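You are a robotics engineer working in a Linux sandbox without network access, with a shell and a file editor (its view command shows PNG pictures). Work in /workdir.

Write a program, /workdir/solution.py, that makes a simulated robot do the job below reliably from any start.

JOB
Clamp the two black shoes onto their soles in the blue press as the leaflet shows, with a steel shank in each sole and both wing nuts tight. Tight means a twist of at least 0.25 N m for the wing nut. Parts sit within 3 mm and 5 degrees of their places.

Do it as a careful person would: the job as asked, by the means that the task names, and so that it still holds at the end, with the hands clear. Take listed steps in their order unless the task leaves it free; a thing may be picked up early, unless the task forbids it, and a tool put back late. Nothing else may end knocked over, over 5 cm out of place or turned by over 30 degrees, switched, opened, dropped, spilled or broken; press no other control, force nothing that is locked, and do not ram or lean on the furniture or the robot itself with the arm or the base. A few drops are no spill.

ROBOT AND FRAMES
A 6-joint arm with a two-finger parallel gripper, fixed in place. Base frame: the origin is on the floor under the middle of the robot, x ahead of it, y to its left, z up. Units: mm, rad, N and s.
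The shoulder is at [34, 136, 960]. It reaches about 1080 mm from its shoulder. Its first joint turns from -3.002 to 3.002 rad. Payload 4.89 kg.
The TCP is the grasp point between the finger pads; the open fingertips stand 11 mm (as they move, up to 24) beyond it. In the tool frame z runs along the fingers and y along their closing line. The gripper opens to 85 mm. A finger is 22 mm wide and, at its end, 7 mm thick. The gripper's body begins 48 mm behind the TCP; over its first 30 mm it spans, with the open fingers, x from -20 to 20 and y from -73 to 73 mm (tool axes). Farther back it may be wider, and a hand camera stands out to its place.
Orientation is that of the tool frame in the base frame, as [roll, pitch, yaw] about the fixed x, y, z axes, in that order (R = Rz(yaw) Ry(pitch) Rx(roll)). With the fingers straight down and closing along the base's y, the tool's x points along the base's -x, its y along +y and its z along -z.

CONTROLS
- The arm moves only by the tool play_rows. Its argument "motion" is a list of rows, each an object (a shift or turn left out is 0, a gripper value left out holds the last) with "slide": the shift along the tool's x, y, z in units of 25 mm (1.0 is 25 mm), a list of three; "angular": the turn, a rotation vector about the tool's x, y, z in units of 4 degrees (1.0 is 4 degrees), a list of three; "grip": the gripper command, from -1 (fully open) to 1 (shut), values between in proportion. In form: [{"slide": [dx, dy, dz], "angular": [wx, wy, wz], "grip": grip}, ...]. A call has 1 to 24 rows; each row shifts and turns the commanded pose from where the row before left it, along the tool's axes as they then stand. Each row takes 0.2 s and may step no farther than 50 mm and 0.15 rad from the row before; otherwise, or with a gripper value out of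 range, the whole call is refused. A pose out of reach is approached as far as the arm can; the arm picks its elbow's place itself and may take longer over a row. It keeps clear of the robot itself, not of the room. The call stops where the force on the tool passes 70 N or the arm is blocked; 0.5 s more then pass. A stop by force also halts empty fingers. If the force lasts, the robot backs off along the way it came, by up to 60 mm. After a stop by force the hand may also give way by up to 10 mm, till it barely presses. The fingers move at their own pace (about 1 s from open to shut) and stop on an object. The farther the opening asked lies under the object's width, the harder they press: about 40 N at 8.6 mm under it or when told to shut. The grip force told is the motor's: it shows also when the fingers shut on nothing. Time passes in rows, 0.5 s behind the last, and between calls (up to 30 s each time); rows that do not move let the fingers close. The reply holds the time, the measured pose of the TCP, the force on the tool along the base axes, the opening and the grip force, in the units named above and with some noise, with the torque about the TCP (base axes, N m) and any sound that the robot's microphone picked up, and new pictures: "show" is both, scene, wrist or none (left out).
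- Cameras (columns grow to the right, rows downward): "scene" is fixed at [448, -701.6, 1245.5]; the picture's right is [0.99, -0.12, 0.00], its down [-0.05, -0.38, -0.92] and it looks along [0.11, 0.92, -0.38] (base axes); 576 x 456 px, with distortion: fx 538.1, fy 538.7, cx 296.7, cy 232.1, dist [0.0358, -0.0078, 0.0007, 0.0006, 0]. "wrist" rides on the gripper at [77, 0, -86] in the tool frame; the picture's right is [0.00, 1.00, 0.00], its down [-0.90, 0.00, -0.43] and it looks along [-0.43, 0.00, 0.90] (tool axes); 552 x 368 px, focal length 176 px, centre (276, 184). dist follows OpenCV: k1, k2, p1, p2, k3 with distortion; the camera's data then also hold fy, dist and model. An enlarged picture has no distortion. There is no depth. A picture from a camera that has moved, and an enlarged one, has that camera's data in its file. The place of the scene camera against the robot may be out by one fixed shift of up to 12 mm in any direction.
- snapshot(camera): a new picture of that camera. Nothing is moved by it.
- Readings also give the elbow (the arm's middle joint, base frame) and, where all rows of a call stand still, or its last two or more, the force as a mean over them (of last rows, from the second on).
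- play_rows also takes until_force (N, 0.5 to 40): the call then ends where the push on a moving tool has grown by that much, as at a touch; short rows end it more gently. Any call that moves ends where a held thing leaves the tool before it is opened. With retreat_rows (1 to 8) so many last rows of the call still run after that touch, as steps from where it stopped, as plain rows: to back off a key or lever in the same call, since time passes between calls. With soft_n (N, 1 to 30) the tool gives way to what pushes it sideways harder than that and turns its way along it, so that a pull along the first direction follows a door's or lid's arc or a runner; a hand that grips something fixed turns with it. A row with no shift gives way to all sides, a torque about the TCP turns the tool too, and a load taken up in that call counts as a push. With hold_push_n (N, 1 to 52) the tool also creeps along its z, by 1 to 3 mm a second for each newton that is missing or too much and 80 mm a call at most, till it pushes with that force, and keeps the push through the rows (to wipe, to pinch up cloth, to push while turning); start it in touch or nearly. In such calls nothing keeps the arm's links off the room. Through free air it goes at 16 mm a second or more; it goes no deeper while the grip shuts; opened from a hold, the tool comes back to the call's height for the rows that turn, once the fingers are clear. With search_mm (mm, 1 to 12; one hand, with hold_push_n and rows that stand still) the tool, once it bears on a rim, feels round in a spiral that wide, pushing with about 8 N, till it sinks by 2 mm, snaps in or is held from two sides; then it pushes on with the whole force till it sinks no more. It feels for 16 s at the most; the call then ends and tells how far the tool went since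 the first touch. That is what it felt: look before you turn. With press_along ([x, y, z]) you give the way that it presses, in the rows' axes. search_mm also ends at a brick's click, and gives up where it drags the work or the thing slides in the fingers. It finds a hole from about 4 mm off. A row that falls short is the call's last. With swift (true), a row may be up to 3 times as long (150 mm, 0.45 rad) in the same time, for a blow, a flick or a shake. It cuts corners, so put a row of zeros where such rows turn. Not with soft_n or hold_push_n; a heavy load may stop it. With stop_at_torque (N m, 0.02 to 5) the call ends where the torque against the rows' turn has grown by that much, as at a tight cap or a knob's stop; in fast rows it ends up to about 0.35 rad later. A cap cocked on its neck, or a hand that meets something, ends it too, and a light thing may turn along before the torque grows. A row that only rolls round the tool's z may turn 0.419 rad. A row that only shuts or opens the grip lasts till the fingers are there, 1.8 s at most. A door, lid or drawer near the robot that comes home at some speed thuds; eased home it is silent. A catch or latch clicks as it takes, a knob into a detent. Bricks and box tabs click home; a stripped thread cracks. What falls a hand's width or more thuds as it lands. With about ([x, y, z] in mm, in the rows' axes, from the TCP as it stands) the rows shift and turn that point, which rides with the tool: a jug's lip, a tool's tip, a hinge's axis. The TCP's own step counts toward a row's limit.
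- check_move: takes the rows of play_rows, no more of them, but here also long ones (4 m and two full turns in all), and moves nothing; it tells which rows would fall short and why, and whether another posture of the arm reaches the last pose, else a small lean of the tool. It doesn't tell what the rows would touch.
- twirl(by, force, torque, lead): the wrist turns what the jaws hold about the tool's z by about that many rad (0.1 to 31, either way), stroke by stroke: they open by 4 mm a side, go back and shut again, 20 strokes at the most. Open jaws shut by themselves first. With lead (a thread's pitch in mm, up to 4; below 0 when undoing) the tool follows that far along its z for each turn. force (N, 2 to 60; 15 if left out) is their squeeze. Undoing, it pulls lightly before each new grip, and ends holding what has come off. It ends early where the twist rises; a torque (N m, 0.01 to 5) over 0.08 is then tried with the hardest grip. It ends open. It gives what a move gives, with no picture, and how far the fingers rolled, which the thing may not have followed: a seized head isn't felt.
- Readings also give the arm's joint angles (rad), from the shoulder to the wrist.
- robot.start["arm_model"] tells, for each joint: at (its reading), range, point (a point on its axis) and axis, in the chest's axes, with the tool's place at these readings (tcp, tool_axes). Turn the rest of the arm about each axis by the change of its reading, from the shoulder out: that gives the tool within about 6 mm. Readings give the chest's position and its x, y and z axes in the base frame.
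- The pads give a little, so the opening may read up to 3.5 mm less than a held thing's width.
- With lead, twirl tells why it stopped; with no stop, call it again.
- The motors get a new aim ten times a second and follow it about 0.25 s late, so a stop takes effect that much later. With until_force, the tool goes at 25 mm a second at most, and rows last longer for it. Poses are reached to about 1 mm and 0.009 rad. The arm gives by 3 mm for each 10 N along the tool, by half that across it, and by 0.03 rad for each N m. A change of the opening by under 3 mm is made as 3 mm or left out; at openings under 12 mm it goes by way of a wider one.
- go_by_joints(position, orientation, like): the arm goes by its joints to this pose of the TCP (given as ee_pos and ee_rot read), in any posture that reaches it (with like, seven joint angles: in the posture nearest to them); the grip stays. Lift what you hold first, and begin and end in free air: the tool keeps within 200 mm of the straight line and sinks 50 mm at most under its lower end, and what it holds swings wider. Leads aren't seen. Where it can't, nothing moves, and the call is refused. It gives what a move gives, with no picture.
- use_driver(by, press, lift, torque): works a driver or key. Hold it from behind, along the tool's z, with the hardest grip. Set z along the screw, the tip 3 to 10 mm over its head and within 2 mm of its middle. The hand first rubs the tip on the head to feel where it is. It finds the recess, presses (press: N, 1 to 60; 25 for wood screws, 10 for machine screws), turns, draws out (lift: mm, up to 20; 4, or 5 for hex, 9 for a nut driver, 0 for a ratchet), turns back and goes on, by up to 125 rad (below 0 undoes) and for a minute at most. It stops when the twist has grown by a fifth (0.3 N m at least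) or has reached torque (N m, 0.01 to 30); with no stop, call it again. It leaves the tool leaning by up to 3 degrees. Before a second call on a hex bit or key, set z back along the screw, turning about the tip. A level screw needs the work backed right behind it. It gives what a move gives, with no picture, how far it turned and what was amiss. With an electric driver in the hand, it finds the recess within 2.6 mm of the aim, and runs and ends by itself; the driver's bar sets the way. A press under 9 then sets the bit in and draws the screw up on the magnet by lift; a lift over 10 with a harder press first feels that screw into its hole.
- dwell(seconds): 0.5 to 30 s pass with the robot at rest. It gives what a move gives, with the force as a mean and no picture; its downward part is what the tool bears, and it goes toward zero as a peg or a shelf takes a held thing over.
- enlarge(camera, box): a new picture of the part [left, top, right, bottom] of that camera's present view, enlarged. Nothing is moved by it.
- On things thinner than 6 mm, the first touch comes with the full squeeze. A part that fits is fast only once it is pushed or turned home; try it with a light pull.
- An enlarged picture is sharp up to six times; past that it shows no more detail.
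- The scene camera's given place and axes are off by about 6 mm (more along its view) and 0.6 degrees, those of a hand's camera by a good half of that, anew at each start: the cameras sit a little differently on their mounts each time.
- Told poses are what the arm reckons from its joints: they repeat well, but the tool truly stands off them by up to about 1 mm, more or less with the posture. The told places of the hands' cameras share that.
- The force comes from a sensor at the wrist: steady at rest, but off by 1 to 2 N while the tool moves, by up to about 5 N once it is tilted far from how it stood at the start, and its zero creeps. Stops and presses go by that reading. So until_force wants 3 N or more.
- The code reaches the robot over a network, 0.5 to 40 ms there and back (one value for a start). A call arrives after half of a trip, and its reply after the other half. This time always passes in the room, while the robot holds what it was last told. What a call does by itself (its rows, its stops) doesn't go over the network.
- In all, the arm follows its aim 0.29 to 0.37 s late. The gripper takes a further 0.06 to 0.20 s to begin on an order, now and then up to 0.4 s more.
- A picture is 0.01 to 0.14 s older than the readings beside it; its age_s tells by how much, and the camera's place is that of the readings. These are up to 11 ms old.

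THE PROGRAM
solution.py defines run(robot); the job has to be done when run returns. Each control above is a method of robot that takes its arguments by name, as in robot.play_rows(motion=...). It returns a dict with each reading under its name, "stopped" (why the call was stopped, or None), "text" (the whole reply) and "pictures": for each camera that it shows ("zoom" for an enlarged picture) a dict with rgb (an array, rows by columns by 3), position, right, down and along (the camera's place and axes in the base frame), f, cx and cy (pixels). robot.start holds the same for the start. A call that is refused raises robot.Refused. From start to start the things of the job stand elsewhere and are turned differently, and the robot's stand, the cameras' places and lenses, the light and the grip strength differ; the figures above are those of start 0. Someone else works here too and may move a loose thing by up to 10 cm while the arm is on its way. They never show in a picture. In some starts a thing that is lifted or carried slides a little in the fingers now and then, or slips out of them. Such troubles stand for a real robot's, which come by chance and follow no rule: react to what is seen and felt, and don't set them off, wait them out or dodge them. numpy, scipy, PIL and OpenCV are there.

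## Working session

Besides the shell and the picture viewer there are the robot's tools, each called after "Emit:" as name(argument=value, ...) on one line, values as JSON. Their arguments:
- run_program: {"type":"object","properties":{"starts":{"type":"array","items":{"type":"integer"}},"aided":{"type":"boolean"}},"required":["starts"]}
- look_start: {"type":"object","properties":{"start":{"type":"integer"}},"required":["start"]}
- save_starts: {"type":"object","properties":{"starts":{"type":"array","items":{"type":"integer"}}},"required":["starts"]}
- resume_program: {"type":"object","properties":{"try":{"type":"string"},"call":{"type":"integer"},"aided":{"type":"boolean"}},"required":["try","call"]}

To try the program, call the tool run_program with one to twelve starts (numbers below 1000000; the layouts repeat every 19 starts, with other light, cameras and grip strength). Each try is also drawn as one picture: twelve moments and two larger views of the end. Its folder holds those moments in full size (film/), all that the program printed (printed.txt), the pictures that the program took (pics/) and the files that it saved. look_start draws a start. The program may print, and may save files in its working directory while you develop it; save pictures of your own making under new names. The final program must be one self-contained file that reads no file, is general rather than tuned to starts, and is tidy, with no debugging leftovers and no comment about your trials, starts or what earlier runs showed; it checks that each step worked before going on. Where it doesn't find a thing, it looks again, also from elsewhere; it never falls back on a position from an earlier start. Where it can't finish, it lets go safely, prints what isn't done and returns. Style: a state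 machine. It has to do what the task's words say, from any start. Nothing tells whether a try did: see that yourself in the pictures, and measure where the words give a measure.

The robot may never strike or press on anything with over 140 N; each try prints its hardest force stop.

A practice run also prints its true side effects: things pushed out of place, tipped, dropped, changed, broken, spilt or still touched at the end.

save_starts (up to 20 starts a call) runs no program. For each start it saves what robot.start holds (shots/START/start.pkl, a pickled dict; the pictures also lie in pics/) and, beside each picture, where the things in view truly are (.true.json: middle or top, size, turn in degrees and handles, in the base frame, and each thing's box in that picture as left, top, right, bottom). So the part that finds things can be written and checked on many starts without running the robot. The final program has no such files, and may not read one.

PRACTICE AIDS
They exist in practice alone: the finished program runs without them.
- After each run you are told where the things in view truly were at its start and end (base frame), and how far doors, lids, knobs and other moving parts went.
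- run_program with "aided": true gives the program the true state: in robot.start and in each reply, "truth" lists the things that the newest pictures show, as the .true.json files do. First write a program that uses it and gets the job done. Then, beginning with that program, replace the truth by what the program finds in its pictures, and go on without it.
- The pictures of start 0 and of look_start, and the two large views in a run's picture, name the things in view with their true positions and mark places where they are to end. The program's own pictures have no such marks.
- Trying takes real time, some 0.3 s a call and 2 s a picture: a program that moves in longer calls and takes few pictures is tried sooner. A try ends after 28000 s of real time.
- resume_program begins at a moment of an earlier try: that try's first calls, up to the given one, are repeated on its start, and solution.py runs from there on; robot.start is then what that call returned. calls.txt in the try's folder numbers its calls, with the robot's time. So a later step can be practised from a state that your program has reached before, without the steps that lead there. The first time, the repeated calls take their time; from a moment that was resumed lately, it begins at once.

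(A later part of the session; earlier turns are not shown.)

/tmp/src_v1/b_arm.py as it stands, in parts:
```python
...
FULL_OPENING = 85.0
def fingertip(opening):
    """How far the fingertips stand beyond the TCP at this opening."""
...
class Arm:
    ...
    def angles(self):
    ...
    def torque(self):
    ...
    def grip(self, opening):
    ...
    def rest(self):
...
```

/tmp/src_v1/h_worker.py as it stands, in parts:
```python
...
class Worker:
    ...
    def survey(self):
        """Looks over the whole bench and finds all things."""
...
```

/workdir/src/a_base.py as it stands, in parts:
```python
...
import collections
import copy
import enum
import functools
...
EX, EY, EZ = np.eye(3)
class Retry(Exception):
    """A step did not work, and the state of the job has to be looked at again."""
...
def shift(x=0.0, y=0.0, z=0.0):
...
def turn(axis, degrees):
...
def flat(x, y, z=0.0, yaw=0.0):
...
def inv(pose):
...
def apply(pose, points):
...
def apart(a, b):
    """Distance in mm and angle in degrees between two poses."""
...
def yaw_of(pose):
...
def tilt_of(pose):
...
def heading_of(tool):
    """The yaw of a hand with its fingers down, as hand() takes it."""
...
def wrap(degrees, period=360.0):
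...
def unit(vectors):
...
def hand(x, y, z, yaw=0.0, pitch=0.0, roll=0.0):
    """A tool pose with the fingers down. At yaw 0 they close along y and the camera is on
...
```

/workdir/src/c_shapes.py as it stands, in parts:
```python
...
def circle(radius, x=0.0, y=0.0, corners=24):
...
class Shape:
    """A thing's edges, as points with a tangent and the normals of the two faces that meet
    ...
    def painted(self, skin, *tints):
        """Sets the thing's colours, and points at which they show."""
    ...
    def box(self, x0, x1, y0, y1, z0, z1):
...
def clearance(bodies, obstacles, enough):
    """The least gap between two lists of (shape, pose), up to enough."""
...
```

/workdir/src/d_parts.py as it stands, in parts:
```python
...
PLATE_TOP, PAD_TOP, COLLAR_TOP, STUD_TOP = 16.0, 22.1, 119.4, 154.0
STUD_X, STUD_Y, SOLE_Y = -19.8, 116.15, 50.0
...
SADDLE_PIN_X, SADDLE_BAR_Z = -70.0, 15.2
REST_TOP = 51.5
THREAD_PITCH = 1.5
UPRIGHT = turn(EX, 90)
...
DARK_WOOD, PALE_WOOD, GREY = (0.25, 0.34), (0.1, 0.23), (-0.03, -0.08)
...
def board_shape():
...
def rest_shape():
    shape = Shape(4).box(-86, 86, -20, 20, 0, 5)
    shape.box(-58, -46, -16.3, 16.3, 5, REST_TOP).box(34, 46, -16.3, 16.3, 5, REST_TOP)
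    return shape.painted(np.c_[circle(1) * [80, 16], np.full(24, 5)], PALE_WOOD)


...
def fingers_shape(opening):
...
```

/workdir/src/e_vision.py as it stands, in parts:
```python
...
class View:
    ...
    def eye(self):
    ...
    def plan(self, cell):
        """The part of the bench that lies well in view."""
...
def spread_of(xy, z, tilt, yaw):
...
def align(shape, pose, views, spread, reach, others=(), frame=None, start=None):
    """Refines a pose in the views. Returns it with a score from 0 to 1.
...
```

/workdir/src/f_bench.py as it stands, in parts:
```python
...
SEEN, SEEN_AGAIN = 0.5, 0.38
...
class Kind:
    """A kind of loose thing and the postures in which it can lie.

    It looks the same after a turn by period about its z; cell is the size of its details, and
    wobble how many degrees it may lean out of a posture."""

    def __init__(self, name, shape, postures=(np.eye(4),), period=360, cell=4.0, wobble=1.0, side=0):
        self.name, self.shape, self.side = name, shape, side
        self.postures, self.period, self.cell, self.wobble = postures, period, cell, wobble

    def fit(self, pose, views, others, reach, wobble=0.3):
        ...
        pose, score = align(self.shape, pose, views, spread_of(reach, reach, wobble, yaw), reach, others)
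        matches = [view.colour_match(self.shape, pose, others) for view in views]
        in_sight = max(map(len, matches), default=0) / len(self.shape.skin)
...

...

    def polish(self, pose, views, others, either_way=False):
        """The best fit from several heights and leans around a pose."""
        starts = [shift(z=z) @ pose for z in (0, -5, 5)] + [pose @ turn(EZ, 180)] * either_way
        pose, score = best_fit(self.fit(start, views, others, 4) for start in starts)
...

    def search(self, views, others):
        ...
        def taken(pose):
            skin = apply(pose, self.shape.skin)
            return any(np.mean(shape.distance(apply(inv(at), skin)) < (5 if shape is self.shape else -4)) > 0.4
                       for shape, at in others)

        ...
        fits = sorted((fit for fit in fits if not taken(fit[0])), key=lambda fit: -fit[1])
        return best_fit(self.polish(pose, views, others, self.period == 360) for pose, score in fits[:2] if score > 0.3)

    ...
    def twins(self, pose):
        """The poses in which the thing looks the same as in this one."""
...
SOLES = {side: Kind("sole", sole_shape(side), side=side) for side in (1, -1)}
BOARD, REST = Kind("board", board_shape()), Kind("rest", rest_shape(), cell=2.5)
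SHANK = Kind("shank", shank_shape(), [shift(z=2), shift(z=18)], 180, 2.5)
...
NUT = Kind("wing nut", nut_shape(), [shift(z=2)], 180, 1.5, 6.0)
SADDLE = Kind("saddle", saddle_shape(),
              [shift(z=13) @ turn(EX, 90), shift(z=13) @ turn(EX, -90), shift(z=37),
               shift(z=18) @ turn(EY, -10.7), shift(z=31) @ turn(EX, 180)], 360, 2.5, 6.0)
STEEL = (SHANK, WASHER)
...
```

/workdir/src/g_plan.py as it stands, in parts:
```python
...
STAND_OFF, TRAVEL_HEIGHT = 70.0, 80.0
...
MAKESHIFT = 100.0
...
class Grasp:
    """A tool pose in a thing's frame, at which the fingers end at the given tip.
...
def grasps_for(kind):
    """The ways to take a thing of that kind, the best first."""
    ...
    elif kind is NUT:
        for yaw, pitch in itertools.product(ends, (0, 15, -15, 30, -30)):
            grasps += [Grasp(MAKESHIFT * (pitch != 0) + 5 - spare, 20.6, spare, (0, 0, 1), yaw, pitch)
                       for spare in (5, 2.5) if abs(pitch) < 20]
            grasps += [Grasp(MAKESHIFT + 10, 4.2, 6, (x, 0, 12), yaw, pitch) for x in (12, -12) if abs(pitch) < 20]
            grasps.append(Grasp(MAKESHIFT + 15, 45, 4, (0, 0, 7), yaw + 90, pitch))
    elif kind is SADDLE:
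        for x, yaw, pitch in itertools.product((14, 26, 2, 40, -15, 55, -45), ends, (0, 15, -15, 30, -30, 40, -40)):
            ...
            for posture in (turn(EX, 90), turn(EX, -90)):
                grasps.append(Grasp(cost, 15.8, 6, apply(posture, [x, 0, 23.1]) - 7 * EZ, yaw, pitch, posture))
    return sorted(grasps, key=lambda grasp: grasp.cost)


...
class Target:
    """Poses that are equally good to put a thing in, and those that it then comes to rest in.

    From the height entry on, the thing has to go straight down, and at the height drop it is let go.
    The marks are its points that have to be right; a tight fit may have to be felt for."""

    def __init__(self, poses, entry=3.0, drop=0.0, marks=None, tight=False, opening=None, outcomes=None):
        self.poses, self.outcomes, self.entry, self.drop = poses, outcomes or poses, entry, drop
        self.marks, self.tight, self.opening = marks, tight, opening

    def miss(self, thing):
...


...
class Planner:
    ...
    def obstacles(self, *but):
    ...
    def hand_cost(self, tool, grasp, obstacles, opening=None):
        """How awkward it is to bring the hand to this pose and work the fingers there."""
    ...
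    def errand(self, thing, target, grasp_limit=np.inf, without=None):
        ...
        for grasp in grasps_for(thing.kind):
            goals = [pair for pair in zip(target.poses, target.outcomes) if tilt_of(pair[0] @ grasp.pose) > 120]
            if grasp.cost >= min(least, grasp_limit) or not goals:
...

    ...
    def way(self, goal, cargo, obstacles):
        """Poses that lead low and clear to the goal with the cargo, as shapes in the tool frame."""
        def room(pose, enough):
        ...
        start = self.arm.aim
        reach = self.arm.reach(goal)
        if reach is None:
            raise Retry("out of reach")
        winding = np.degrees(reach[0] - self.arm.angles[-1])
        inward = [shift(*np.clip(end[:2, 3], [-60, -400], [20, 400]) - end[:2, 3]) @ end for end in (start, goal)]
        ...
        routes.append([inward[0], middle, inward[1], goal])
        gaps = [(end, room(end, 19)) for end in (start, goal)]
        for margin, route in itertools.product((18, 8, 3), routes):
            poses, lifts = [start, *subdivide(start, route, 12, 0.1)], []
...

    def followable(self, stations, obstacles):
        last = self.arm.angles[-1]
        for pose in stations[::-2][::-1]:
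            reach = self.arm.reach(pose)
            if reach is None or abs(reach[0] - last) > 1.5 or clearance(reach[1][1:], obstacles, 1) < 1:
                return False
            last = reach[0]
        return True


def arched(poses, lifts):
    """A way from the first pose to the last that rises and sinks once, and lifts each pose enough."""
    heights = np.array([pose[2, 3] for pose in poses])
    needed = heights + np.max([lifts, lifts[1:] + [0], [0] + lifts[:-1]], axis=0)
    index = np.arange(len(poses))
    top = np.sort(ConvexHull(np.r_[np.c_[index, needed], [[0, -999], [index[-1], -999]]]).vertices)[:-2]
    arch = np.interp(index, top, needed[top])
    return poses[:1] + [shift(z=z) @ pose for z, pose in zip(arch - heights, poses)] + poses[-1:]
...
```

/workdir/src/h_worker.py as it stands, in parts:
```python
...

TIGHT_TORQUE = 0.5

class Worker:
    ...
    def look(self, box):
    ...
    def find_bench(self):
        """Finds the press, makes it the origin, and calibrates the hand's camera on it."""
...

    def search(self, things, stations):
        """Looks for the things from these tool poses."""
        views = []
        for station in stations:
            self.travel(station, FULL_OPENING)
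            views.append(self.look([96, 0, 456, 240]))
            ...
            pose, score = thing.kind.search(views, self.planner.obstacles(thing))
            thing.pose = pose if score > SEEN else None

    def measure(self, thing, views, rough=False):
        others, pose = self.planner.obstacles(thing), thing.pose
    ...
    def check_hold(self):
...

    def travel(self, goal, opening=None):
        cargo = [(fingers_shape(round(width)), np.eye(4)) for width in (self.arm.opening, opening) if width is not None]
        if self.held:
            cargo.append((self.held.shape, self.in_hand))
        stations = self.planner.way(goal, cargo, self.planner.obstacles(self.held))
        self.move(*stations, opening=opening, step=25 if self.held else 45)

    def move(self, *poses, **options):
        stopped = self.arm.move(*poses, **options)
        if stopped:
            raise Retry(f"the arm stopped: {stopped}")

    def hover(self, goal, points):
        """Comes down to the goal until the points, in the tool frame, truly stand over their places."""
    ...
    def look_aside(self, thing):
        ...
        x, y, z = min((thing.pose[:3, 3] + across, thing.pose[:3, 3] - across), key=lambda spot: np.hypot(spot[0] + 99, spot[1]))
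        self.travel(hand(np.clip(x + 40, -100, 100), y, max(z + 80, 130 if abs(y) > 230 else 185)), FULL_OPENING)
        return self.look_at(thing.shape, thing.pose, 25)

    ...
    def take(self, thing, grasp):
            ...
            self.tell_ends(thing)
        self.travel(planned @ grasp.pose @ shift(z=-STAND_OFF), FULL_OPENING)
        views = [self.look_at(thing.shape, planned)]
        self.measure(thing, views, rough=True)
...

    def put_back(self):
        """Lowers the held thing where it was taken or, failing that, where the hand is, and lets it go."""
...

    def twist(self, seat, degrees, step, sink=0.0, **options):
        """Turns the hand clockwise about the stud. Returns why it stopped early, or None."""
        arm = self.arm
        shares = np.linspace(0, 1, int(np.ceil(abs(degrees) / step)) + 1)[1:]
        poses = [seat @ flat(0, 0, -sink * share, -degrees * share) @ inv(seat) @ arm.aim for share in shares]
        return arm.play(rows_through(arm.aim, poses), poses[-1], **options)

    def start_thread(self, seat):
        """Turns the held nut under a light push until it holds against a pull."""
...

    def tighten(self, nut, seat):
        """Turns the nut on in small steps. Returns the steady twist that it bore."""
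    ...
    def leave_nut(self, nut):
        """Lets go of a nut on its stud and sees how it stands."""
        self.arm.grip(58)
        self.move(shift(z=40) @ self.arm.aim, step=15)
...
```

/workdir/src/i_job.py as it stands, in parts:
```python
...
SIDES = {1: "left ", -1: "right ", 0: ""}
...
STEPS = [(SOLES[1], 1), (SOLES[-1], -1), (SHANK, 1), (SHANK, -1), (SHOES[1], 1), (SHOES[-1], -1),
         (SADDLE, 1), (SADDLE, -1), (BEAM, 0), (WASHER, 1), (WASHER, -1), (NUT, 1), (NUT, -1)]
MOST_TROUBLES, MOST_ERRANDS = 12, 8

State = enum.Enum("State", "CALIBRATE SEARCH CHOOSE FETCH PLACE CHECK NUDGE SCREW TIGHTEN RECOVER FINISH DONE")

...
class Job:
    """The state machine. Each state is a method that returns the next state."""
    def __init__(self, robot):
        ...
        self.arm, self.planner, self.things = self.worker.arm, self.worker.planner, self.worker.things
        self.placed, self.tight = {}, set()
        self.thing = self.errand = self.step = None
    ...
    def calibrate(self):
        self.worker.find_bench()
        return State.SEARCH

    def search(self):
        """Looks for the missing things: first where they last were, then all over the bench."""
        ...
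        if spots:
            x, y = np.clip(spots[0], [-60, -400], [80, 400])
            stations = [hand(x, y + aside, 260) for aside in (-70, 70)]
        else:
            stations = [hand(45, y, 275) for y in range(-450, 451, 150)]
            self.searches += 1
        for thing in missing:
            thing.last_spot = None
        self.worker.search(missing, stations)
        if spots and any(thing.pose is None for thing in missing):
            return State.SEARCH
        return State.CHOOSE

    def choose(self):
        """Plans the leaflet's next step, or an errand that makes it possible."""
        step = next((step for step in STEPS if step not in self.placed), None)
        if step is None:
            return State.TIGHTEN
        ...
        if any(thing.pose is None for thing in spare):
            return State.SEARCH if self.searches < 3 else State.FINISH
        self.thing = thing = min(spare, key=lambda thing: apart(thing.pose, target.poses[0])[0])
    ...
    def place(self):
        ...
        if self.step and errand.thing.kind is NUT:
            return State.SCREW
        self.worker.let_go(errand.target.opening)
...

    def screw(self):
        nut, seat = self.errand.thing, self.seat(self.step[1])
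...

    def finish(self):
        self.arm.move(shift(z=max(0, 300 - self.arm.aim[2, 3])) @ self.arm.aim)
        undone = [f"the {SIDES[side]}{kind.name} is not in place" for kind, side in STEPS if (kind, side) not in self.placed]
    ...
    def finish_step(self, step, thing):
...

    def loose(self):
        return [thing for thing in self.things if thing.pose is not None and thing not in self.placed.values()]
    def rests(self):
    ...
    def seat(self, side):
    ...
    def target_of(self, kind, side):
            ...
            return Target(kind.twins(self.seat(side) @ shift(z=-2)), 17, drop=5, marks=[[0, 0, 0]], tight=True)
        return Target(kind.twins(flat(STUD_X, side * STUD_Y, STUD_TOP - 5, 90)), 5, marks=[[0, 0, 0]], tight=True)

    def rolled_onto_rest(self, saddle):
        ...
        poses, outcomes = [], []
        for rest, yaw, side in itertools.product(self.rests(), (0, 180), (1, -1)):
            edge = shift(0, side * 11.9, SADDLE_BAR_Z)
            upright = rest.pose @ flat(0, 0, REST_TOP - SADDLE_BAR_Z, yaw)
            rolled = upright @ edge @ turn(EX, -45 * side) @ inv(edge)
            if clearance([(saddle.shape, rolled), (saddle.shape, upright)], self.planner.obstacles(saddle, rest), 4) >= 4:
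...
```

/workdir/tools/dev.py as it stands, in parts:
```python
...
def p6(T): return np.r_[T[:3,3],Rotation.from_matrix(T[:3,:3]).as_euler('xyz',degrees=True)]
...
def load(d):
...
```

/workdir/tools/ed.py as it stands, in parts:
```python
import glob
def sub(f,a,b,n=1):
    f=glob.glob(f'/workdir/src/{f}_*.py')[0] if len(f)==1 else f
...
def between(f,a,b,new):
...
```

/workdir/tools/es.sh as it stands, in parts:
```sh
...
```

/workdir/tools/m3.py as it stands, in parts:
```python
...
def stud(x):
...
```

```bash
cd /workdir; export OMP_NUM_THREADS=1 OPENBLAS_NUM_THREADS=1; python3 - <<'E'
import sys;sys.path.insert(0,'tools')
from ed import *
# look-alike poses
sub('f','''    wobble how many degrees it may lean out of a posture."""

    def __init__(self, name, shape, postures=(np.eye(4),), period=360, cell=4.0, wobble=1.0, side=0):
        self.name, self.shape, self.side = name, shape, side
''','''    wobble how many degrees it may lean out of a posture. After the flips it looks much the same."""

    def __init__(self, name, shape, postures=(np.eye(4),), period=360, cell=4.0, wobble=1.0, side=0, flips=()):
        self.name, self.shape, self.side, self.flips = name, shape, side, flips
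''')
sub('f','''    def polish(self, pose, views, others, either_way=False):''','''    def polish(self, pose, views, others, flips=()):''')
sub('f','''[pose @ turn(EZ, 180)] * either_way''','''[pose @ flip for flip in flips]''')
sub('f','self.period == 360) for pose','self.flips) for pose')
sub('f','else -4)) > 0.4','else -4)) > 0.25')
sub('f','''BOARD, REST = Kind("board", board_shape()), Kind("rest", rest_shape(), cell=2.5)''',
'''BOARD = Kind("board", board_shape(), flips=[turn(EZ, 180)])
REST = Kind("rest", rest_shape(), cell=2.5, flips=[turn(EZ, 180), flat(12, 0, 0, 180)])''')
sub('f','''360, 2.5, 6.0)''','''360, 2.5, 6.0,
              flips=[shift(*SADDLE_BAR) @ turn(axis, 180) @ shift(*-SADDLE_BAR) for axis in (EX, EY, EZ)])''')
sub('d','REST_TOP = 51.5','SADDLE_BAR, SADDLE_LEG = np.array([0, 0, 23.1]), np.array([75.75, 0, -2])\nREST_TOP = 51.5')
sub('d','THREAD_PITCH = 1.5','THREAD_PITCH, HUB_FLAT = 1.5, 22.5')
sub('d','''    shape = Shape(4).box(-86, 86, -20, 20, 0, 5)
    shape.box(-58, -46, -16.3, 16.3, 5, REST_TOP).box(34, 46, -16.3, 16.3, 5, REST_TOP)
    return shape.painted(np.c_[circle(1) * [80, 16], np.full(24, 5)], PALE_WOOD)''',
'''    shape = Shape(4).box(-80, 92, -20, 20, 0, 5)
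    shape.box(-52, -40, -16.3, 16.3, 5, REST_TOP).box(40, 52, -16.3, 16.3, 5, REST_TOP)
    return shape.painted(np.c_[circle(1) * [80, 16] + [6, 0], np.full(24, 5)], PALE_WOOD)''')
# grasps
sub('g','''            grasps += [Grasp(MAKESHIFT * (pitch != 0) + 5 - spare, 20.6, spare, (0, 0, 1), yaw, pitch)
                       for spare in (5, 2.5) if abs(pitch) < 20]
''','''            grasps += [Grasp(MAKESHIFT * (pitch != 0) + 6 - spare, HUB_WIDTH, spare, (0, 0, 1), yaw + side, pitch)
                       for spare in (6, 3) for side in (-HUB_FLAT, HUB_FLAT) if abs(pitch) < 20]
''')
sub('d','THREAD_PITCH, HUB_FLAT = 1.5, 22.5','''# A wing nut's hub is held best at this angle to its wings, and is this wide there.
HUB_FLAT, HUB_WIDTH, THREAD_PITCH = 22.5, 18.7, 1.5''')
sub('g','''apply(posture, [x, 0, 23.1]) - 7 * EZ, yaw, pitch, posture))
''','''apply(posture, SADDLE_BAR + x * EX) - 7 * EZ, yaw, pitch, posture))
        for posture, yaw, pitch in itertools.product((turn(EX, 90), turn(EX, -90)), (90, -90), (0, 14, -14, 28, -28)):
            for tip in apply(posture, [SADDLE_LEG, SADDLE_LEG - 12 * EZ]):
                grasps.append(Grasp(15 + abs(tip[1]) / 2, 16.1, 4.5, tip - 7 * EZ, yaw, pitch, posture))
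''')
sub('g','''    The marks are its points that have to be right; a tight fit may have to be felt for."""

    def __init__(self, poses, entry=3.0, drop=0.0, marks=None, tight=False, opening=None, outcomes=None):
        self.poses, self.outcomes, self.entry, self.drop = poses, outcomes or poses, entry, drop
        self.marks, self.tight, self.opening = marks, tight, opening
''','''    The marks are its points that have to be right; a tight fit may have to be felt for. The hand
    may have to come with its heading in a range, or to open wider than the grasp needs."""

    def __init__(self, poses, entry=3.0, drop=0.0, marks=None, tight=False, headings=(-180, 180),
                 opening=None, outcomes=None):
        self.poses, self.outcomes, self.entry, self.drop = poses, outcomes or poses, entry, drop
        self.marks, self.tight, self.headings, self.opening = marks, tight, headings, opening

    def admits(self, tool):
        return tilt_of(tool) > 120 and self.headings[0] <= heading_of(tool) <= self.headings[1]
''')
sub('g','if tilt_of(pair[0] @ grasp.pose) > 120]','if target.admits(pair[0] @ grasp.pose)]')
sub('i','''        return Target(kind.twins(flat(STUD_X, side * STUD_Y, STUD_TOP - 5, 90)), 5, marks=[[0, 0, 0]], tight=True)''',
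'''        on_tip = flat(STUD_X, side * STUD_Y, STUD_TOP - 5, 90 + HUB_FLAT)
        return Target(kind.twins(on_tip), 5, marks=[[0, 0, 0]], tight=True, headings=(0, 180))''')
sub('i','''        for rest, yaw, side in itertools.product(self.rests(), (0, 180), (1, -1)):''','''        for rest, yaw, x, side in itertools.product(self.rests(), (0, 180), (0, 9), (1, -1)):''')
sub('i','''REST_TOP - SADDLE_BAR_Z, yaw)
''','''REST_TOP - SADDLE_BAR_Z, yaw) @ shift(x)
''')
# ways
sub('g','''        reach = self.arm.reach(goal)
        if reach is None:
            raise Retry("out of reach")
''','''        reach, gaps = self.arm.reach(goal), [(end, room(end, 19)) for end in (start, goal)]
        if reach is None or gaps[1][1] < 0:
            raise Retry("the hand cannot stand where it should")
''')
sub('g','''        gaps = [(end, room(end, 19)) for end in (start, goal)]
        for margin''','''        for margin''')
between('g','    def followable(','\n\ndef arched','''    def followable(self, stations, obstacles):
        """Whether the arm can follow the stations, once it is away from where it stands."""
        last, away = self.arm.angles[-1], False
        for pose in stations[::-2][::-1]:
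            reach = self.arm.reach(pose)
            if reach and abs(reach[0] - last) < 1.5 and clearance(reach[1][1:], obstacles, 1) >= 1:
                last, away = reach[0], True
            elif away or np.linalg.norm((pose - stations[0])[:2, 3]) > 50:
                return False
        return away

    def within_reach(self, pose):
        """The pose, drawn toward the robot as far as is needed to reach it."""
        inward = 15 * unit(inv(self.arm.frame)[:2, 3] - pose[:2, 3])
        poses = (shift(*steps * inward) @ pose for steps in range(20))
        return next((nearer for nearer in poses if self.arm.reach(shift(z=15) @ nearer)), pose)
''')
between('h','    def travel(','    def move(','''    def travel(self, goal, opening=None):
        """Goes to the goal by a clear way. The fingers narrow before it and widen after it."""
        arm = self.arm
        if opening is not None and opening < arm.opening - 3:
            arm.grip(opening)
        cargo = [(fingers_shape(round(arm.opening)), np.eye(4))]
        if self.held:
            cargo.append((self.held.shape, self.in_hand))
        self.move(*self.planner.way(goal, cargo, self.planner.obstacles(self.held)), step=25 if self.held else 45)
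        if opening is not None and opening > arm.opening + 3:
            arm.grip(opening)

''')
sub('h','self.travel(station, FULL_OPENING)','self.travel(self.planner.within_reach(station), FULL_OPENING)')
sub('h','''        self.travel(hand(np.clip(x + 40, -100, 100), y, max(z + 80, 130 if abs(y) > 230 else 185)), FULL_OPENING)
''','''        station = hand(*np.clip([x + 40, y], [-100, -470], [100, 460]), max(z + 80, 130 if abs(y) > 230 else 185))
        self.travel(self.planner.within_reach(station), FULL_OPENING)
''')
sub('h','''        self.travel(planned @ grasp.pose @ shift(z=-STAND_OFF), FULL_OPENING)
''','''        above = planned @ grasp.pose @ shift(z=-STAND_OFF)
        cramped = clearance([(fingers_shape(FULL_OPENING), above)], self.planner.obstacles(), 6) < 6
        self.travel(above, grasp.opening if cramped else FULL_OPENING)
''')
between('h','    def start_thread(','    def tighten(','''    def stroke(self, nut, seat, **options):
        """Turns the gripped nut on as far as the wrist goes. Returns whether it met resistance."""
        before = heading_of(self.arm.pose)
        stopped = self.twist(seat, before + 90, 8, **options)
        turned = (before - heading_of(self.arm.pose) + 45) % 360 - 45
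        nut.pose = flat(*seat[:2, 3], nut.pose[2, 3] - THREAD_PITCH * turned / 360, yaw_of(nut.pose) - turned)
        return bool(stopped) and "torque" in stopped

    def start_thread(self, nut, seat):
        """Turns the held nut on the stud's tip, under a light push, until it holds against a pull."""
        arm = self.arm
        nut.pose, self.held = arm.pose @ self.in_hand, None
        for _ in range(4):
            self.stroke(nut, seat, hold_push_n=5, stop_at_torque=0.3)
            down = arm.aim
            holds = arm.move(shift(z=4) @ down, step=1, until_force=5)
            arm.move(down, step=1, until_force=3)
            if holds:
                return
            self.grip_nut(nut, seat)
        raise Retry("the wing nut does not take the thread")

    def grip_nut(self, nut, seat):
        """Takes a nut on its stud by the hub, with the wrist wound back as far as the wings allow."""
        arm, height = self.arm, max(nut.pose[2, 3], seat[2, 3]) + 2.5 + fingertip(HUB_WIDTH)
        tool = hand(*seat[:2, 3], height, 20 + wrap(yaw_of(nut.pose) - HUB_FLAT - 20, 180))
        if apart(arm.aim, tool)[0] > 10:
            self.travel(shift(z=40) @ tool, CLEAR_OF_WINGS)
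            self.move(tool, step=5, until_force=8)
        else:
            arm.grip(CLEAR_OF_WINGS)
            middle = (heading_of(arm.aim) + heading_of(tool)) / 2
            self.move(hand(*tool[:3, 3], middle), tool)
        arm.rest()
        zero = arm.torque[2]
        arm.grip(0)
        if not 16 < arm.opening < 28:
            raise Retry("the fingers missed the wing nut")
        return zero

    def run_down(self, nut, seat):
        """Turns the nut down its stud until it bears."""
        for _ in range(20):
            self.grip_nut(nut, seat)
            if self.stroke(nut, seat, stop_at_torque=0.2):
                break
        self.leave_nut(nut)
        if nut.pose[2, 3] > seat[2, 3] + 3:
            raise Retry("the wing nut stands too high")

''')
sub('h','''    def twist(self, seat, degrees, step, sink=0.0, **options):
        """Turns the hand clockwise about the stud. Returns''','''    def twist(self, seat, degrees, step, **options):
        """Turns the hand clockwise down the stud's thread. Returns''')
sub('h','''        shares = np.linspace(0, 1, int(np.ceil(abs(degrees) / step)) + 1)[1:]
        poses = [seat @ flat(0, 0, -sink * share, -degrees * share) @ inv(seat) @ arm.aim for share in shares]
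''','''        angles = np.linspace(0, degrees, int(np.ceil(degrees / step)) + 1)[1:25]
        poses = [seat @ flat(0, 0, -THREAD_PITCH * angle / 360, -angle) @ inv(seat) @ arm.aim for angle in angles]
''')
sub('h','self.arm.grip(58)','self.arm.grip(CLEAR_OF_WINGS)')
sub('h','TIGHT_TORQUE = 0.5','CLEAR_OF_WINGS = 58\n# The twist in N m that is aimed at, and the least that is taken for tight.\nTIGHT_TORQUE, LEAST_TORQUE = 0.5, 0.35')
sub('i','SCREW TIGHTEN','THREAD RUN_DOWN TIGHTEN')
sub('i','return State.SCREW','return State.THREAD')
sub('i','self.placed, self.tight = {}, set()','self.placed, self.snug, self.tight = {}, set(), set()')
between('i','    def screw(','    def finish(','''    def thread(self):
        self.worker.start_thread(self.thing, self.seat(self.step[1]))
        self.finish_step(self.step, self.thing)
        return State.RUN_DOWN

    def run_down(self):
        for side in self.slack_nuts():
            self.worker.run_down(self.placed[NUT, side], self.seat(side))
            self.snug.add(side)
        return State.CHOOSE

    def tighten(self):
        """Tightens the nuts in turn, and the first once more, which the second may have eased."""
        for side in (-1, 1, -1):
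            borne = self.worker.tighten(self.placed[NUT, side], self.seat(side))
            print(f"the {SIDES[side]}wing nut bears {borne:.2f} N m")
            if borne < LEAST_TORQUE:
                self.snug.discard(side)
                self.tight.discard(side)
                raise Retry("a wing nut is not tight")
            self.tight.add(side)
        return State.FINISH

    def recover(self):
        self.worker.free_hand()
        if any(thing.last_spot is not None for thing in self.things):
            return State.SEARCH
        return State.CHECK if self.thing in self.loose() else State.CHOOSE

''')
sub('i','''        step = next((step for step in STEPS if step not in self.placed), None)
''','''        if self.slack_nuts():
            return State.RUN_DOWN
        step = next((step for step in STEPS if step not in self.placed), None)
''')
sub('i','''    def loose(self):''','''    def slack_nuts(self):
        return [side for kind, side in self.placed if kind is NUT and side not in self.snug]

    def loose(self):''')
sub('h','''    def put_back(self):''','''    def free_hand(self):
        """Puts back or lets go what the hand holds, and draws the hand clear."""
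        arm = self.arm
        arm.rest()
        self.check_hold()
        if self.held:
            self.put_back()
            return
        if arm.reading["finger_force"] > 5 and arm.opening > 2.5:
            arm.grip(arm.opening + 10)
        if clearance([(fingers_shape(round(arm.opening)), arm.aim)], self.planner.obstacles(), 20) < 20 or arm.aim[2, 3] < 70:
            arm.move(arm.aim @ shift(z=-50), step=8)

    def put_back(self):''')
sub('i','''        self.arm.move(shift(z=max(0, 300''','''        with contextlib.suppress(Retry, self.robot.Refused):
            self.worker.free_hand()
        self.arm.move(shift(z=max(0, 300''')
sub('a','import copy\n','import contextlib\nimport copy\n')
E
bash tools/mk.sh; cat tools/evalsurvey.py | head -50; time bash tools/es.sh | cut -c1-260
```

```text
exec(open('/workdir/tools/dev.py').read())
D=pickle.load(open('/workdir/survey.pkl','rb'))
KEY={'sole':'gum','shoe':'black','saddle':'press saddle'}
for s in map(int,sys.argv[1:]):
    d=D[s];v=View(*d['views'][1]);t=time.time()
    wb=np.median(tint_of(sample(v.levels,v.project(np.linspace([-90,50,22],[30,50,22],20)))),0)
    V=[View(*v,wb) for v in d['views'][4:]];things=[];out=[]
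    for th in ON_BENCH:
        others=[(PRESS,np.eye(4)),(ROOM,np.eye(4))]+[o for o in things if o[1] is not None]
        T,sc=th.search(V,others)
        things.append((th.shape,T if sc>SEEN else None))
        if T is None: out.append(th.name+' NONE');continue
        c=apply(T,th.shape.bounds.mean(0));tr=[x for x in d['truth'] if KEY.get(th.name,th.name) in x[0]]
        e=min([(c-x[1],wrap(yaw_of(T)-x[2],th.period or 1),tilt_of(T)-x[3]) for x in tr],key=lambda e:np.linalg.norm(e[0]),default=(np.ones(3)*99,0,0))
        ok=np.linalg.norm(e[0][:2])<3 and abs(e[0][2])<5 and abs(e[1])<5 and abs(e[2])<8 or th.name in('rest','board') and np.linalg.norm(e[0])>150 and sc>.68
        out.append(f'{th.name[:3]} {sc:.2f}'[:4]+f'{sc*100:.0f}'+('' if ok else f' <<{c.astype(int)} {e[0].round(0)} {e[1]:.0f} {e[2]:.0f}>>'))
    print(s,f'{time.time()-t:.0f}s',*out)
    pickle.dump([t[1] for t in things],open(f'/workdir/v/poses{s}.pkl','wb'))
0 29s bea 84 sho 85 sho 74 sol 82 sol 80 boa 79 boa 75 sha 96 sha 90 was 96 was 87 win 78 win 68 sad 82 sad 80 res 82 res 80
1 28s bea 65 sho 76 sho 79 sol 77 sol 83 boa 73 boa 69 sha 96 sha 83 was 95 was 86 win 78 win 70 <<[-63 250 12] [ 0. -1. -5.] 0 -1>> sad 72 <<[-46 476 5] [-2. 2. -7.] 0 -1>> sad 80 res 84 res 76
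2 27s bea 81 sho 79 sho 75 sol 79 sol 81 boa 74 boa 72 sha 95 sha 91 was 94 was 92 win 77 win 73 sad 74 sad 71 res 83 res 80
3 29s bea 78 sho 75 sho 73 sol 73 sol 75 boa 74 boa 71 sha 92 sha 89 was 93 was 89 win 71 win 68 sad 73 sad 71 res 78 res 75
4 27s bea 79 sho 81 sho 79 sol 83 sol 83 boa 72 boa 70 sha 95 sha 85 was 94 was 94 win 77 win 68 sad 80 sad 77 res 85 res 79
5 29s bea 74 sho 77 sho 65 sol 81 sol 78 boa 75 boa 73 sha 87 sha 81 was 88 was 73 win 77 win 76 sad 78 sad 72 res 78 res 77
6 29s bea 84 sho 78 sho 77 sol 79 sol 81 boa 71 boa 69 sha 95 sha 93 was 95 was 94 win 74 win 72 sad 80 sad 77 res 84 res 77
7 30s bea 75 sho 75 sho 77 sol 80 sol 81 boa 74 boa 73 sha 95 sha 86 was 94 was 86 win 78 win 78 <<[ 52 535 4] [ 0. 2. -6.] -0 1>> sad 74 sad 73 res 81 res 78
8 29s bea 82 sho 80 sho 74 sol 79 sol 81 boa 76 boa 74 sha 89 sha 82 was 89 was 79 win 76 win 72 sad 46 sad 46 res 79 res 77
9 29s bea 76 sho 71 sho 69 sol 76 sol 75 boa 74 boa 67 sha 92 sha 88 was 92 was 90 win 70 win 66 sad 76 sad 66 res 81 res 74
10 32s bea 77 sho 79 sho 75 sol 74 sol 78 boa 75 boa 69 sha 94 sha 94 was 94 was 94 win 72 win 72 sad 81 sad 77 res 80 res 78
11 25s bea 82 sho 81 sho 77 sol 80 sol 81 boa 72 boa 71 sha 96 sha 92 was 95 was 93 win 75 win 75 sad 87 sad 70 res 82 res 72
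12 28s bea 80 sho 80 sho 79 sol 79 sol 81 boa 72 boa 71 sha 96 sha 95 was 95 was 95 win 71 win 71 sad 83 sad 79 res 73 res 71
13 33s bea 77 sho 78 sho 82 sol 74 sol 76 boa 73 boa 70 sha 94 sha 92 was 94 was 93 win 76 win 68 sad 77 sad 75 res 79 rest NONE
14 28s bea 80 sho 80 sho 78 sol 78 sol 81 boa 72 boa 70 sha 96 sha 95 was 95 was 94 win 79 win 69 sad 81 sad 77 res 82 res 71
15 30s bea 82 sho 80 sho 77 sol 80 sol 80 boa 73 boa 69 sha 96 sha 95 was 94 was 94 win 80 win 72 sad 83 sad 76 res 83 res 74
16 29s bea 80 sho 79 sho 76 sol 82 sol 83 boa 74 boa 72 sha 96 sha 95 was 95 was 95 win 79 win 76 sad 84 sad 70 res 84 res 72
17 30s bea 83 sho 81 sho 77 sol 81 sol 81 boa 72 boa 71 sha 97 sha 96 was 95 was 95 win 76 win 72 sad 84 sad 81 res 73 res 73
18 34s bea 80 sho 83 sho 70 sol 81 sol 81 boa 71 boa 65 sha 95 sha 91 was 93 was 92 win 77 win 74 sad 82 sad 67 res 78 res 77smoke ok

real	4m58.975s
user	9m10.707s
sys	0m2.233s
```

```bash
cd /workdir; export OMP_NUM_THREADS=1 OPENBLAS_NUM_THREADS=1; python3 - <<'E'
import sys;sys.path.insert(0,'tools')
from ed import *
sub('f','''        matches = [view''','''        sunk = -apply(pose, self.shape.points)[:, 2].min()
        if sunk > 1.5:
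            pose, score = align(self.shape, shift(z=sunk) @ pose, views, spread_of(reach, 0, 0, yaw), reach, others)
        matches = [view''')
sub('i','''[-60, -400], [80, 400])''','''[-60, -400], [130, 390])''')
sub('i','''            stations = [hand(45, y, 275) for y in range(-450, 451, 150)]
''','''            stations = [hand(SURVEY_LINES[self.searches % 3], y, 275) for y in range(-450, 451, 150)]
''')
sub('i','MOST_TROUBLES, MOST','SURVEY_LINES = (55, 125, -20)\nMOST_TROUBLES, MOST')
E
cat > tools/pl.py <<'E'
# pl.py : plans the first saddle errand for all surveyed layouts, with soles, shanks and shoes put away
exec(open('/workdir/tools/dev.py').read())
from multiprocessing import Pool
D=pickle.load(open('/workdir/survey.pkl','rb'))
def one(s):
    class R: start=pickle.load(open(f'/workdir/shots/{s}/start.pkl','rb'))
    j=Job(R);a=j.arm;a.frame=D[s]['frame']
    for t,p in zip(j.things,pickle.load(open(f'/workdir/v/poses{s}.pkl','rb'))): t.pose=p
    out=[];t0=time.time()
    for step in STEPS:
        tg=j.target_of(*step);sp=[t for t in j.loose() if t.kind is step[0]]
        if not sp: out.append('none');continue
        t=min(sp,key=lambda t:apart(t.pose,tg.poses[0])[0])
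        for n in range(5):
            old=t.pose
            try: e=j.plan(t,tg)
            except Retry: out.append(f'FAIL {t.name} {p6(old).round()}');t.pose=tg.poses[0];break
            if e.target is not tg or e.grasp.cost>12:
                q=lambda T:'%d,%d,%d'%tuple(p6(T@turn(EY,180))[3:].round())
                tip=apply(e.grasp.pose,[0,0,18])
                out.append(f"{e.thing.name[:4]}{'' if e.target is tg else 'ROLL' if e.target.opening else 'PARK'} x{tip[0]:.0f} {q(e.thing.pose@e.grasp.pose)}>{e.goal[1,3]:.0f} {q(e.goal@e.grasp.pose)}")
            e.thing.pose=e.outcome
            if e.target is tg: break
        j.placed[step]=t
    return f'{s} {time.time()-t0:.0f}s '+' | '.join(out)
print('\n'.join(Pool(2).map(one,list(map(int,sys.argv[1:])) or range(19))))
E
python3 -c "
import pickle;D=pickle.load(open('/workdir/survey.pkl','rb'));print(D[0].keys())"; python3 tools/evalsurvey.py 1 7 | cut -c1-200; time python3 tools/pl.py
```

```text
dict_keys(['frame', 'mount', 'views', 'truth'])
1 40s bea 67 sho 70 sho 79 sol 66 sol 83 boa 73 boa 64 sha 96 sha 83 was 95 was 85 win 78 win 72 <<[-63 251  12] [ 0. -1. -5.] 0 -0>> sad 80 sad 62 res 84 res 69
7 44s bea 73 sho 72 sho 77 sol 80 sol 81 boa 73 boa 71 sha 95 sha 86 was 94 was 86 win 78 win 67 sad 73 sad 67 res 81 res 78
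0 14s wingPARK x-2 0,15,-58>-180 0,15,-23 | saddPARK x76 0,-15,78>360 0,-14,90 | saddROLL x16 0,-15,0>441 46,-11,-11 | saddROLL x-47 -7,15,-173>441 46,10,11
1 9s wingPARK x-12 11,7,46>-180 0,0,0 | shoe x-35 0,-14,1>-50 0,-14,-3 | saddROLL x76 0,15,-97>441 2,59,-89 | saddROLL x18 8,-37,-14>441 53,-28,-31
2 9s wingPARK x-2 0,3,-83>-180 0,15,-23 | saddROLL x0 1,15,5>440 46,10,11 | saddROLL x10 -1,-40,-7>-441 -53,-27,31
3 15s wingPARK x2 -1,15,122>-180 0,15,-22 | sole x-48 -1,-13,4>50 0,-12,4 | sole x-48 1,-12,-4>-50 0,-12,-4 | saddPARK x76 0,-29,75>360 0,-28,90 | saddROLL x14 0,0,0>441 45,0,0 | saddROLL x14 -1,0,105>441 45,0,0
4 4s sole x-48 -1,-12,4>50 0,-12,4 | sole x-48 1,-12,-4>-50 0,-12,-4 | saddROLL x76 0,-29,86>-456 0,17,-90 | saddROLL x14 0,0,8>-441 -45,0,0
5 8s shoe x-35 1,-14,3>50 0,-14,3 | shoe x-35 0,-14,-2>-50 0,-14,-3 | saddROLL x76 3,-27,48>-456 0,17,-90 | saddROLL x12 0,-15,-11>-441 -46,-11,11 | wingPARK x0 0,-30,73>360 0,-30,0
6 16s sole x-48 1,-12,-4>-50 0,-12,-4 | saddPARK x76 0,-6,88>360 0,-14,90 | saddROLL x14 0,0,0>-441 45,0,-180 | saddROLL x14 -1,0,32>-441 -45,0,0 | wingPARK x12 0,0,83>300 0,0,90
7 14s shoe x-35 1,-14,3>50 0,-14,3 | shoe x-35 0,-14,-3>-50 0,-14,-3 | saddPARK x76 -1,3,84>340 0,0,90 | saddROLL x14 0,0,0>434 45,0,8 | saddROLL x12 -1,-15,0>-441 -46,-11,11 | FAIL wing nut [ 52. 533.   0.  -0.  -1.  62.]
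8 10s wingPARK x2 1,-15,-65>240 0,-15,-23 | shoe x-35 0,-14,-5>-50 0,-14,-3 | none | none | wingPARK x-2 0,15,-39>-260 0,15,-68
9 12s wingPARK x0 0,0,-88>-180 0,0,22 | saddROLL x14 2,3,-16>-441 -45,0,0 | saddROLL x14 0,0,69>-441 45,0,180 | wingPARK x14 0,15,90>-220 0,15,0
10 20s wingPARK x-0 -4,-12,94>-180 0,0,-22 | shoe x-35 1,-14,6>50 0,-14,3 | saddPARK x14 -6,0,-76>-240 0,0,0 | shoe x-35 0,-14,-3>-50 0,-14,-3 | saddROLL x14 0,0,0>-441 -45,0,0 | saddPARK x76 0,-15,82>360 0,-14,90 | saddROLL x16 0,-15,0>441 46,-11,-11
11 7s saddROLL x0 1,15,-85>470 46,11,30 | wingPARK x-12 0,0,-50>-220 0,0,0
12 15s wingPARK x-2 0,-15,126>500 0,-15,68 | wingPARK x0 0,0,4>-180 0,0,22 | shoe x-35 0,-14,-5>-50 0,-14,-3 | wingPARK x-2 0,-15,68>360 0,-15,-22
13 12s wingPARK x-12 0,0,-27>340 0,0,0 | shoe x-35 1,-14,-1>50 0,-14,3 | shoe x-35 0,-14,-4>-50 0,-14,-3 | FAIL saddle [  31.  490.   15.   96.    0. -179.]
14 9s wingPARK x-0 0,0,55>460 0,0,-22 | shoe x-35 1,-14,1>50 0,-14,3 | saddROLL x76 1,-26,-80>-455 0,17,-90
15 7s wingPARK x0 0,0,-75>-440 0,0,-68 | shoe x-49 1,-14,3>50 0,-14,4 | shoe x-35 0,-14,-3>-50 0,-14,-3
16 3s saddROLL x14 -1,-1,-14>-440 -45,0,0
17 12s wingPARK x0 0,0,10>-180 0,0,22 | shoe x-35 1,-14,3>50 0,-14,3 | wingPARK x-2 0,-15,53>400 0,-15,22
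18 9s saddROLL x12 -1,-15,139>-456 -46,-11,12 | saddROLL x16 7,-13,-1>441 46,-11,-11 | wingPARK x0 0,-30,55>360 0,-30,0
real	1m44.417s
user	3m25.229s
sys	0m0.168s
```

```bash
cd /workdir; export OMP_NUM_THREADS=1 OPENBLAS_NUM_THREADS=1; python3 - <<'E'
import sys;sys.path.insert(0,'tools')
from ed import *
sub('f','''            pose, score = align(self.shape, shift(z=sunk) @ pose, views, spread_of(reach, 0, 0, yaw), reach, others)
''','''            pose, raised = align(self.shape, shift(z=sunk) @ pose, views, spread_of(reach, 0, 0, yaw), reach, others)
            score = max(raised, score - 0.01 * sunk)
''')
between('g','        for yaw, pitch in itertools.product(ends, (0, 15, -15, 30, -30)):','    elif kind is SADDLE','''        for yaw, pitch, side in itertools.product(ends, (0, 14, -14, 26, -26), (1, -1)):
            grasps += [Grasp(MAKESHIFT * (pitch != 0) + 6 - spare, HUB_WIDTH, spare, (0, 0, 1), yaw + side * HUB_FLAT, pitch)
                       for spare in (6, 3)]
            grasps.append(Grasp(MAKESHIFT + 10, 4.2, 6, (12 * side, 0, 12), yaw, pitch))
            grasps.append(Grasp(MAKESHIFT + 15, 45, 4, (0, 0, 7), yaw + 90, pitch))
''')
E
python3 - <<'E'
exec(open('/workdir/tools/dev.py').read())
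D=pickle.load(open('/workdir/survey.pkl','rb'));s=13
class R: start=pickle.load(open(f'/workdir/shots/{s}/start.pkl','rb'))
j=Job(R);a=j.arm;a.frame=D[s]['frame'];P=j.planner
for t,p in zip(j.things,pickle.load(open(f'/workdir/v/poses{s}.pkl','rb'))): t.pose=p if t.kind in (SADDLE,REST,BOARD) else None
for t in j.loose(): print(t.name,p6(t.pose))
t=[t for t in j.loose() if t.kind is SADDLE and t.pose[1,3]>0][0];ob=P.obstacles(t)
for g in grasps_for(SADDLE):
    T=t.pose@g.pose
    if g.width==16.1 and tilt_of(T)>120:
        r=a.reach(T)
        print(p6(T@turn(EY,180)).round(),[round(clearance([(fingers_shape(g.opening),T@shift(z=-b))],ob,9),1) for b in (0,4,25,50)],r and round(clearance(r[1],ob,18)),P.hand_cost(T,g,ob))
E
python3 tools/pl.py 7
```

```text
board [-120.66  332.28   -0.81    0.52   -0.57  -88.35]
board [-116.04 -302.76   -0.05    1.07    0.5   -93.39]
saddle [  37.57 -475.98   37.34   -0.33   -0.2    12.28]
saddle [  31.19  489.9    14.6    96.      0.09 -178.98]
rest [ 26.84 448.31   0.14   0.35  -0.4   -0.  ]
[-45. 488.  32.   0.  -6. -89.] [np.float64(6.0), np.float64(6.6), 9, 9] -41 inf
[-45. 488.  32.  -0.   6.  91.] [np.float64(6.0), np.float64(6.6), 9, 9] -5 inf
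[-45. 494.  33.   0. -20. -89.] [np.float64(-2.0), np.float64(-3.4), np.float64(-10.6), np.float64(-19.1)] -74 inf
[-44. 483.  35.   0.   8. -89.] [np.float64(-2.7), np.float64(0.5), np.float64(4.8), np.float64(6.7)] -10 inf
[-44. 483.  35.  -0.  -8.  91.] [np.float64(-2.7), np.float64(0.5), np.float64(4.8), np.float64(6.7)] 18 inf
[-45. 494.  33.  -0.  20.  91.] [np.float64(-2.0), np.float64(-3.4), np.float64(-10.6), np.float64(-19.1)] -74 inf
[-45. 500.  33.   0. -34. -89.] [np.float64(-25.2), np.float64(-27.4), np.float64(-39.1), np.float64(-53.1)] -138 inf
[-44. 477.  36.   0.  22. -89.] [np.float64(-7.6), np.float64(-4.9), np.float64(-3.9), np.float64(4.0)] 18 inf
[-44. 477.  36.  -0. -22.  91.] [np.float64(-7.6), np.float64(-4.9), np.float64(-3.9), np.float64(4.0)] 18 inf
[-45. 500.  33.  -0.  34.  91.] [np.float64(-25.2), np.float64(-27.4), np.float64(-39.1), np.float64(-53.1)] -138 inf
[-44. 476.  33.   0.  -6. -89.] [np.float64(-0.9), np.float64(-0.5), np.float64(1.6), np.float64(8.5)] -30 inf
[-44. 476.  33.  -0.   6.  91.] [np.float64(-0.9), np.float64(-0.5), np.float64(1.6), np.float64(8.5)] 7 inf
[-44. 483.  35.   0. -20. -89.] [np.float64(0.6), np.float64(1.4), np.float64(1.4), np.float64(-7.2)] -62 inf
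[-44. 471.  36.   0.   8. -89.] [np.float64(-5.1), np.float64(-5.6), np.float64(-4.4), np.float64(7.7)] 2 inf
[-44. 471.  36.  -0.  -8.  91.] [np.float64(-5.1), np.float64(-5.6), np.float64(-4.4), np.float64(7.7)] 18 inf
[-44. 483.  35.  -0.  20.  91.] [np.float64(0.6), np.float64(1.4), np.float64(1.4), np.float64(-7.2)] -62 inf
[-45. 488.  34.   0. -34. -89.] [np.float64(-13.2), np.float64(-15.5), np.float64(-27.2), np.float64(-41.2)] -126 inf
[-44. 465.  37.   0.  22. -89.] [np.float64(-6.2), np.float64(-6.2), np.float64(-5.2), np.float64(5.2)] 18 inf
[-44. 465.  37.  -0. -22.  91.] [np.float64(-6.2), np.float64(-6.2), np.float64(-5.2), np.float64(5.2)] 18 inf
[-45. 488.  34.  -0.  34.  91.] [np.float64(-13.2), np.float64(-15.5), np.float64(-27.2), np.float64(-41.2)] -126 inf
7 16s shoe x-35 1,-14,3>50 0,-14,3 | shoe x-35 0,-14,-3>-50 0,-14,-3 | saddPARK x76 -1,3,84>340 0,0,90 | saddROLL x14 0,0,0>434 45,0,8 | saddROLL x12 -1,-15,0>-441 -46,-11,11 | wingPARK x-3 0,-26,84>380 0,-26,22
```

```bash
cd /workdir; export OMP_NUM_THREADS=1 OPENBLAS_NUM_THREADS=1; python3 - <<'E'
import sys;sys.path.insert(0,'tools')
from ed import *
between('g','        for posture, yaw, pitch in itertools.product((turn(EX, 90), turn(EX, -90)), (90, -90)','    return sorted(grasps','''        for side, yaw, pitch, down, deep in itertools.product((90, -90), (90, -90), range(-28, 29, 7), (0, 6, 12), (7, 3)):
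            posture = turn(EX, side)
            tip = apply(posture, SADDLE_LEG - down * EZ) - deep * EZ
            grasps.append(Grasp(22 + down / 2 - deep, 16.1, 4.5, tip, yaw, pitch, posture))
''')
sub('h','''            thing.pose = pose if score > SEEN else None
''','''            thing.pose = pose if score > SEEN else None
            thing.last_spot = pose[:2, 3] if follow_up and SEEN_AGAIN < score <= SEEN else None
''')
sub('h','''    def search(self, things, stations):
        """Looks for the things from these tool poses."""''','''    def search(self, things, stations, follow_up):
        """Looks for the things from these tool poses. Doubtful finds may be noted for a closer look."""''')
sub('i','''        for thing in missing:
            thing.last_spot = None
        self.worker.search(missing, stations)
        if spots and any(thing.pose is None for thing in missing):
            return State.SEARCH
        return State.CHOOSE
''','''XX''')
between('i','    def search(self):','    def choose(','''    def survey(self):
        """Looks for the missing things all along the bench, each time from another line."""
        line = SURVEY_LINES[self.surveys]
        self.surveys += 1
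        stations = [hand(line, y, 275) for y in range(-450, 451, 150)]
        self.worker.search([thing for thing in self.things if thing.pose is None], stations, follow_up=True)
        return State.SEARCH

    def search(self):
        """Looks closely for each missing thing where it was last seen."""
        for thing in self.things:
            if thing.last_spot is not None:
                x, y = np.clip(thing.last_spot, [-60, -400], [130, 390])
                self.worker.search([thing], [hand(x, y + aside, 260) for aside in (-70, 70)], follow_up=False)
        return State.CHOOSE

''')
sub('i','CALIBRATE SEARCH','CALIBRATE SURVEY SEARCH')
sub('i','''find_bench()
        return State.SEARCH''','''find_bench()
        return State.SURVEY''')
sub('i','return State.SEARCH if self.searches < 3 else','return State.SURVEY if self.surveys < len(SURVEY_LINES) else')
sub('i','self.searches','self.surveys',9)
E
python3 tools/pl.py 0 3 6 7 10 13;  bash tools/mk.sh
```

```text
0 12s wingPARK x-1 0,14,-58>-180 0,14,-23 | saddROLL x76 0,-15,78>-458 0,-59,-86 | saddROLL x76 0,-1,-82>-458 0,-52,-86
3 11s wingPARK x-12 1,0,-35>-180 0,0,0 | sole x-48 -1,-13,4>50 0,-12,4 | sole x-48 1,-12,-4>-50 0,-12,-4 | saddROLL x76 0,-15,75>-441 0,-59,-90 | saddROLL x14 -1,0,105>441 45,0,0
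6 14s sole x-48 1,-12,-4>-50 0,-12,-4 | saddROLL x76 0,-6,88>-441 0,-59,-90 | saddROLL x14 -1,0,32>-441 -45,0,0 | wingPARK x12 0,0,83>300 0,0,90
7 10s shoe x-35 1,-14,3>50 0,-14,3 | shoe x-35 0,-14,-3>-50 0,-14,-3 | saddROLL x76 -1,-4,84>-441 0,-52,-90 | saddROLL x12 -1,-15,0>-441 -46,-11,11 | wingPARK x-3 0,-26,84>380 0,-26,22
10 16s wingPARK x-0 -4,-12,94>-180 0,0,-22 | shoe x-35 1,-14,6>50 0,-14,3 | saddPARK x14 -6,0,-76>-240 0,0,0 | shoe x-35 0,-14,-3>-50 0,-14,-3 | saddROLL x14 0,0,0>-441 -45,0,0 | saddROLL x76 0,-15,82>-441 0,-59,-90
13 11s wingPARK x-12 0,0,-27>340 0,0,0 | shoe x-35 1,-14,-1>50 0,-14,3 | shoe x-35 0,-14,-4>-50 0,-14,-3 | saddROLL x76 0,-1,91>441 -1,-52,91smoke ok
```

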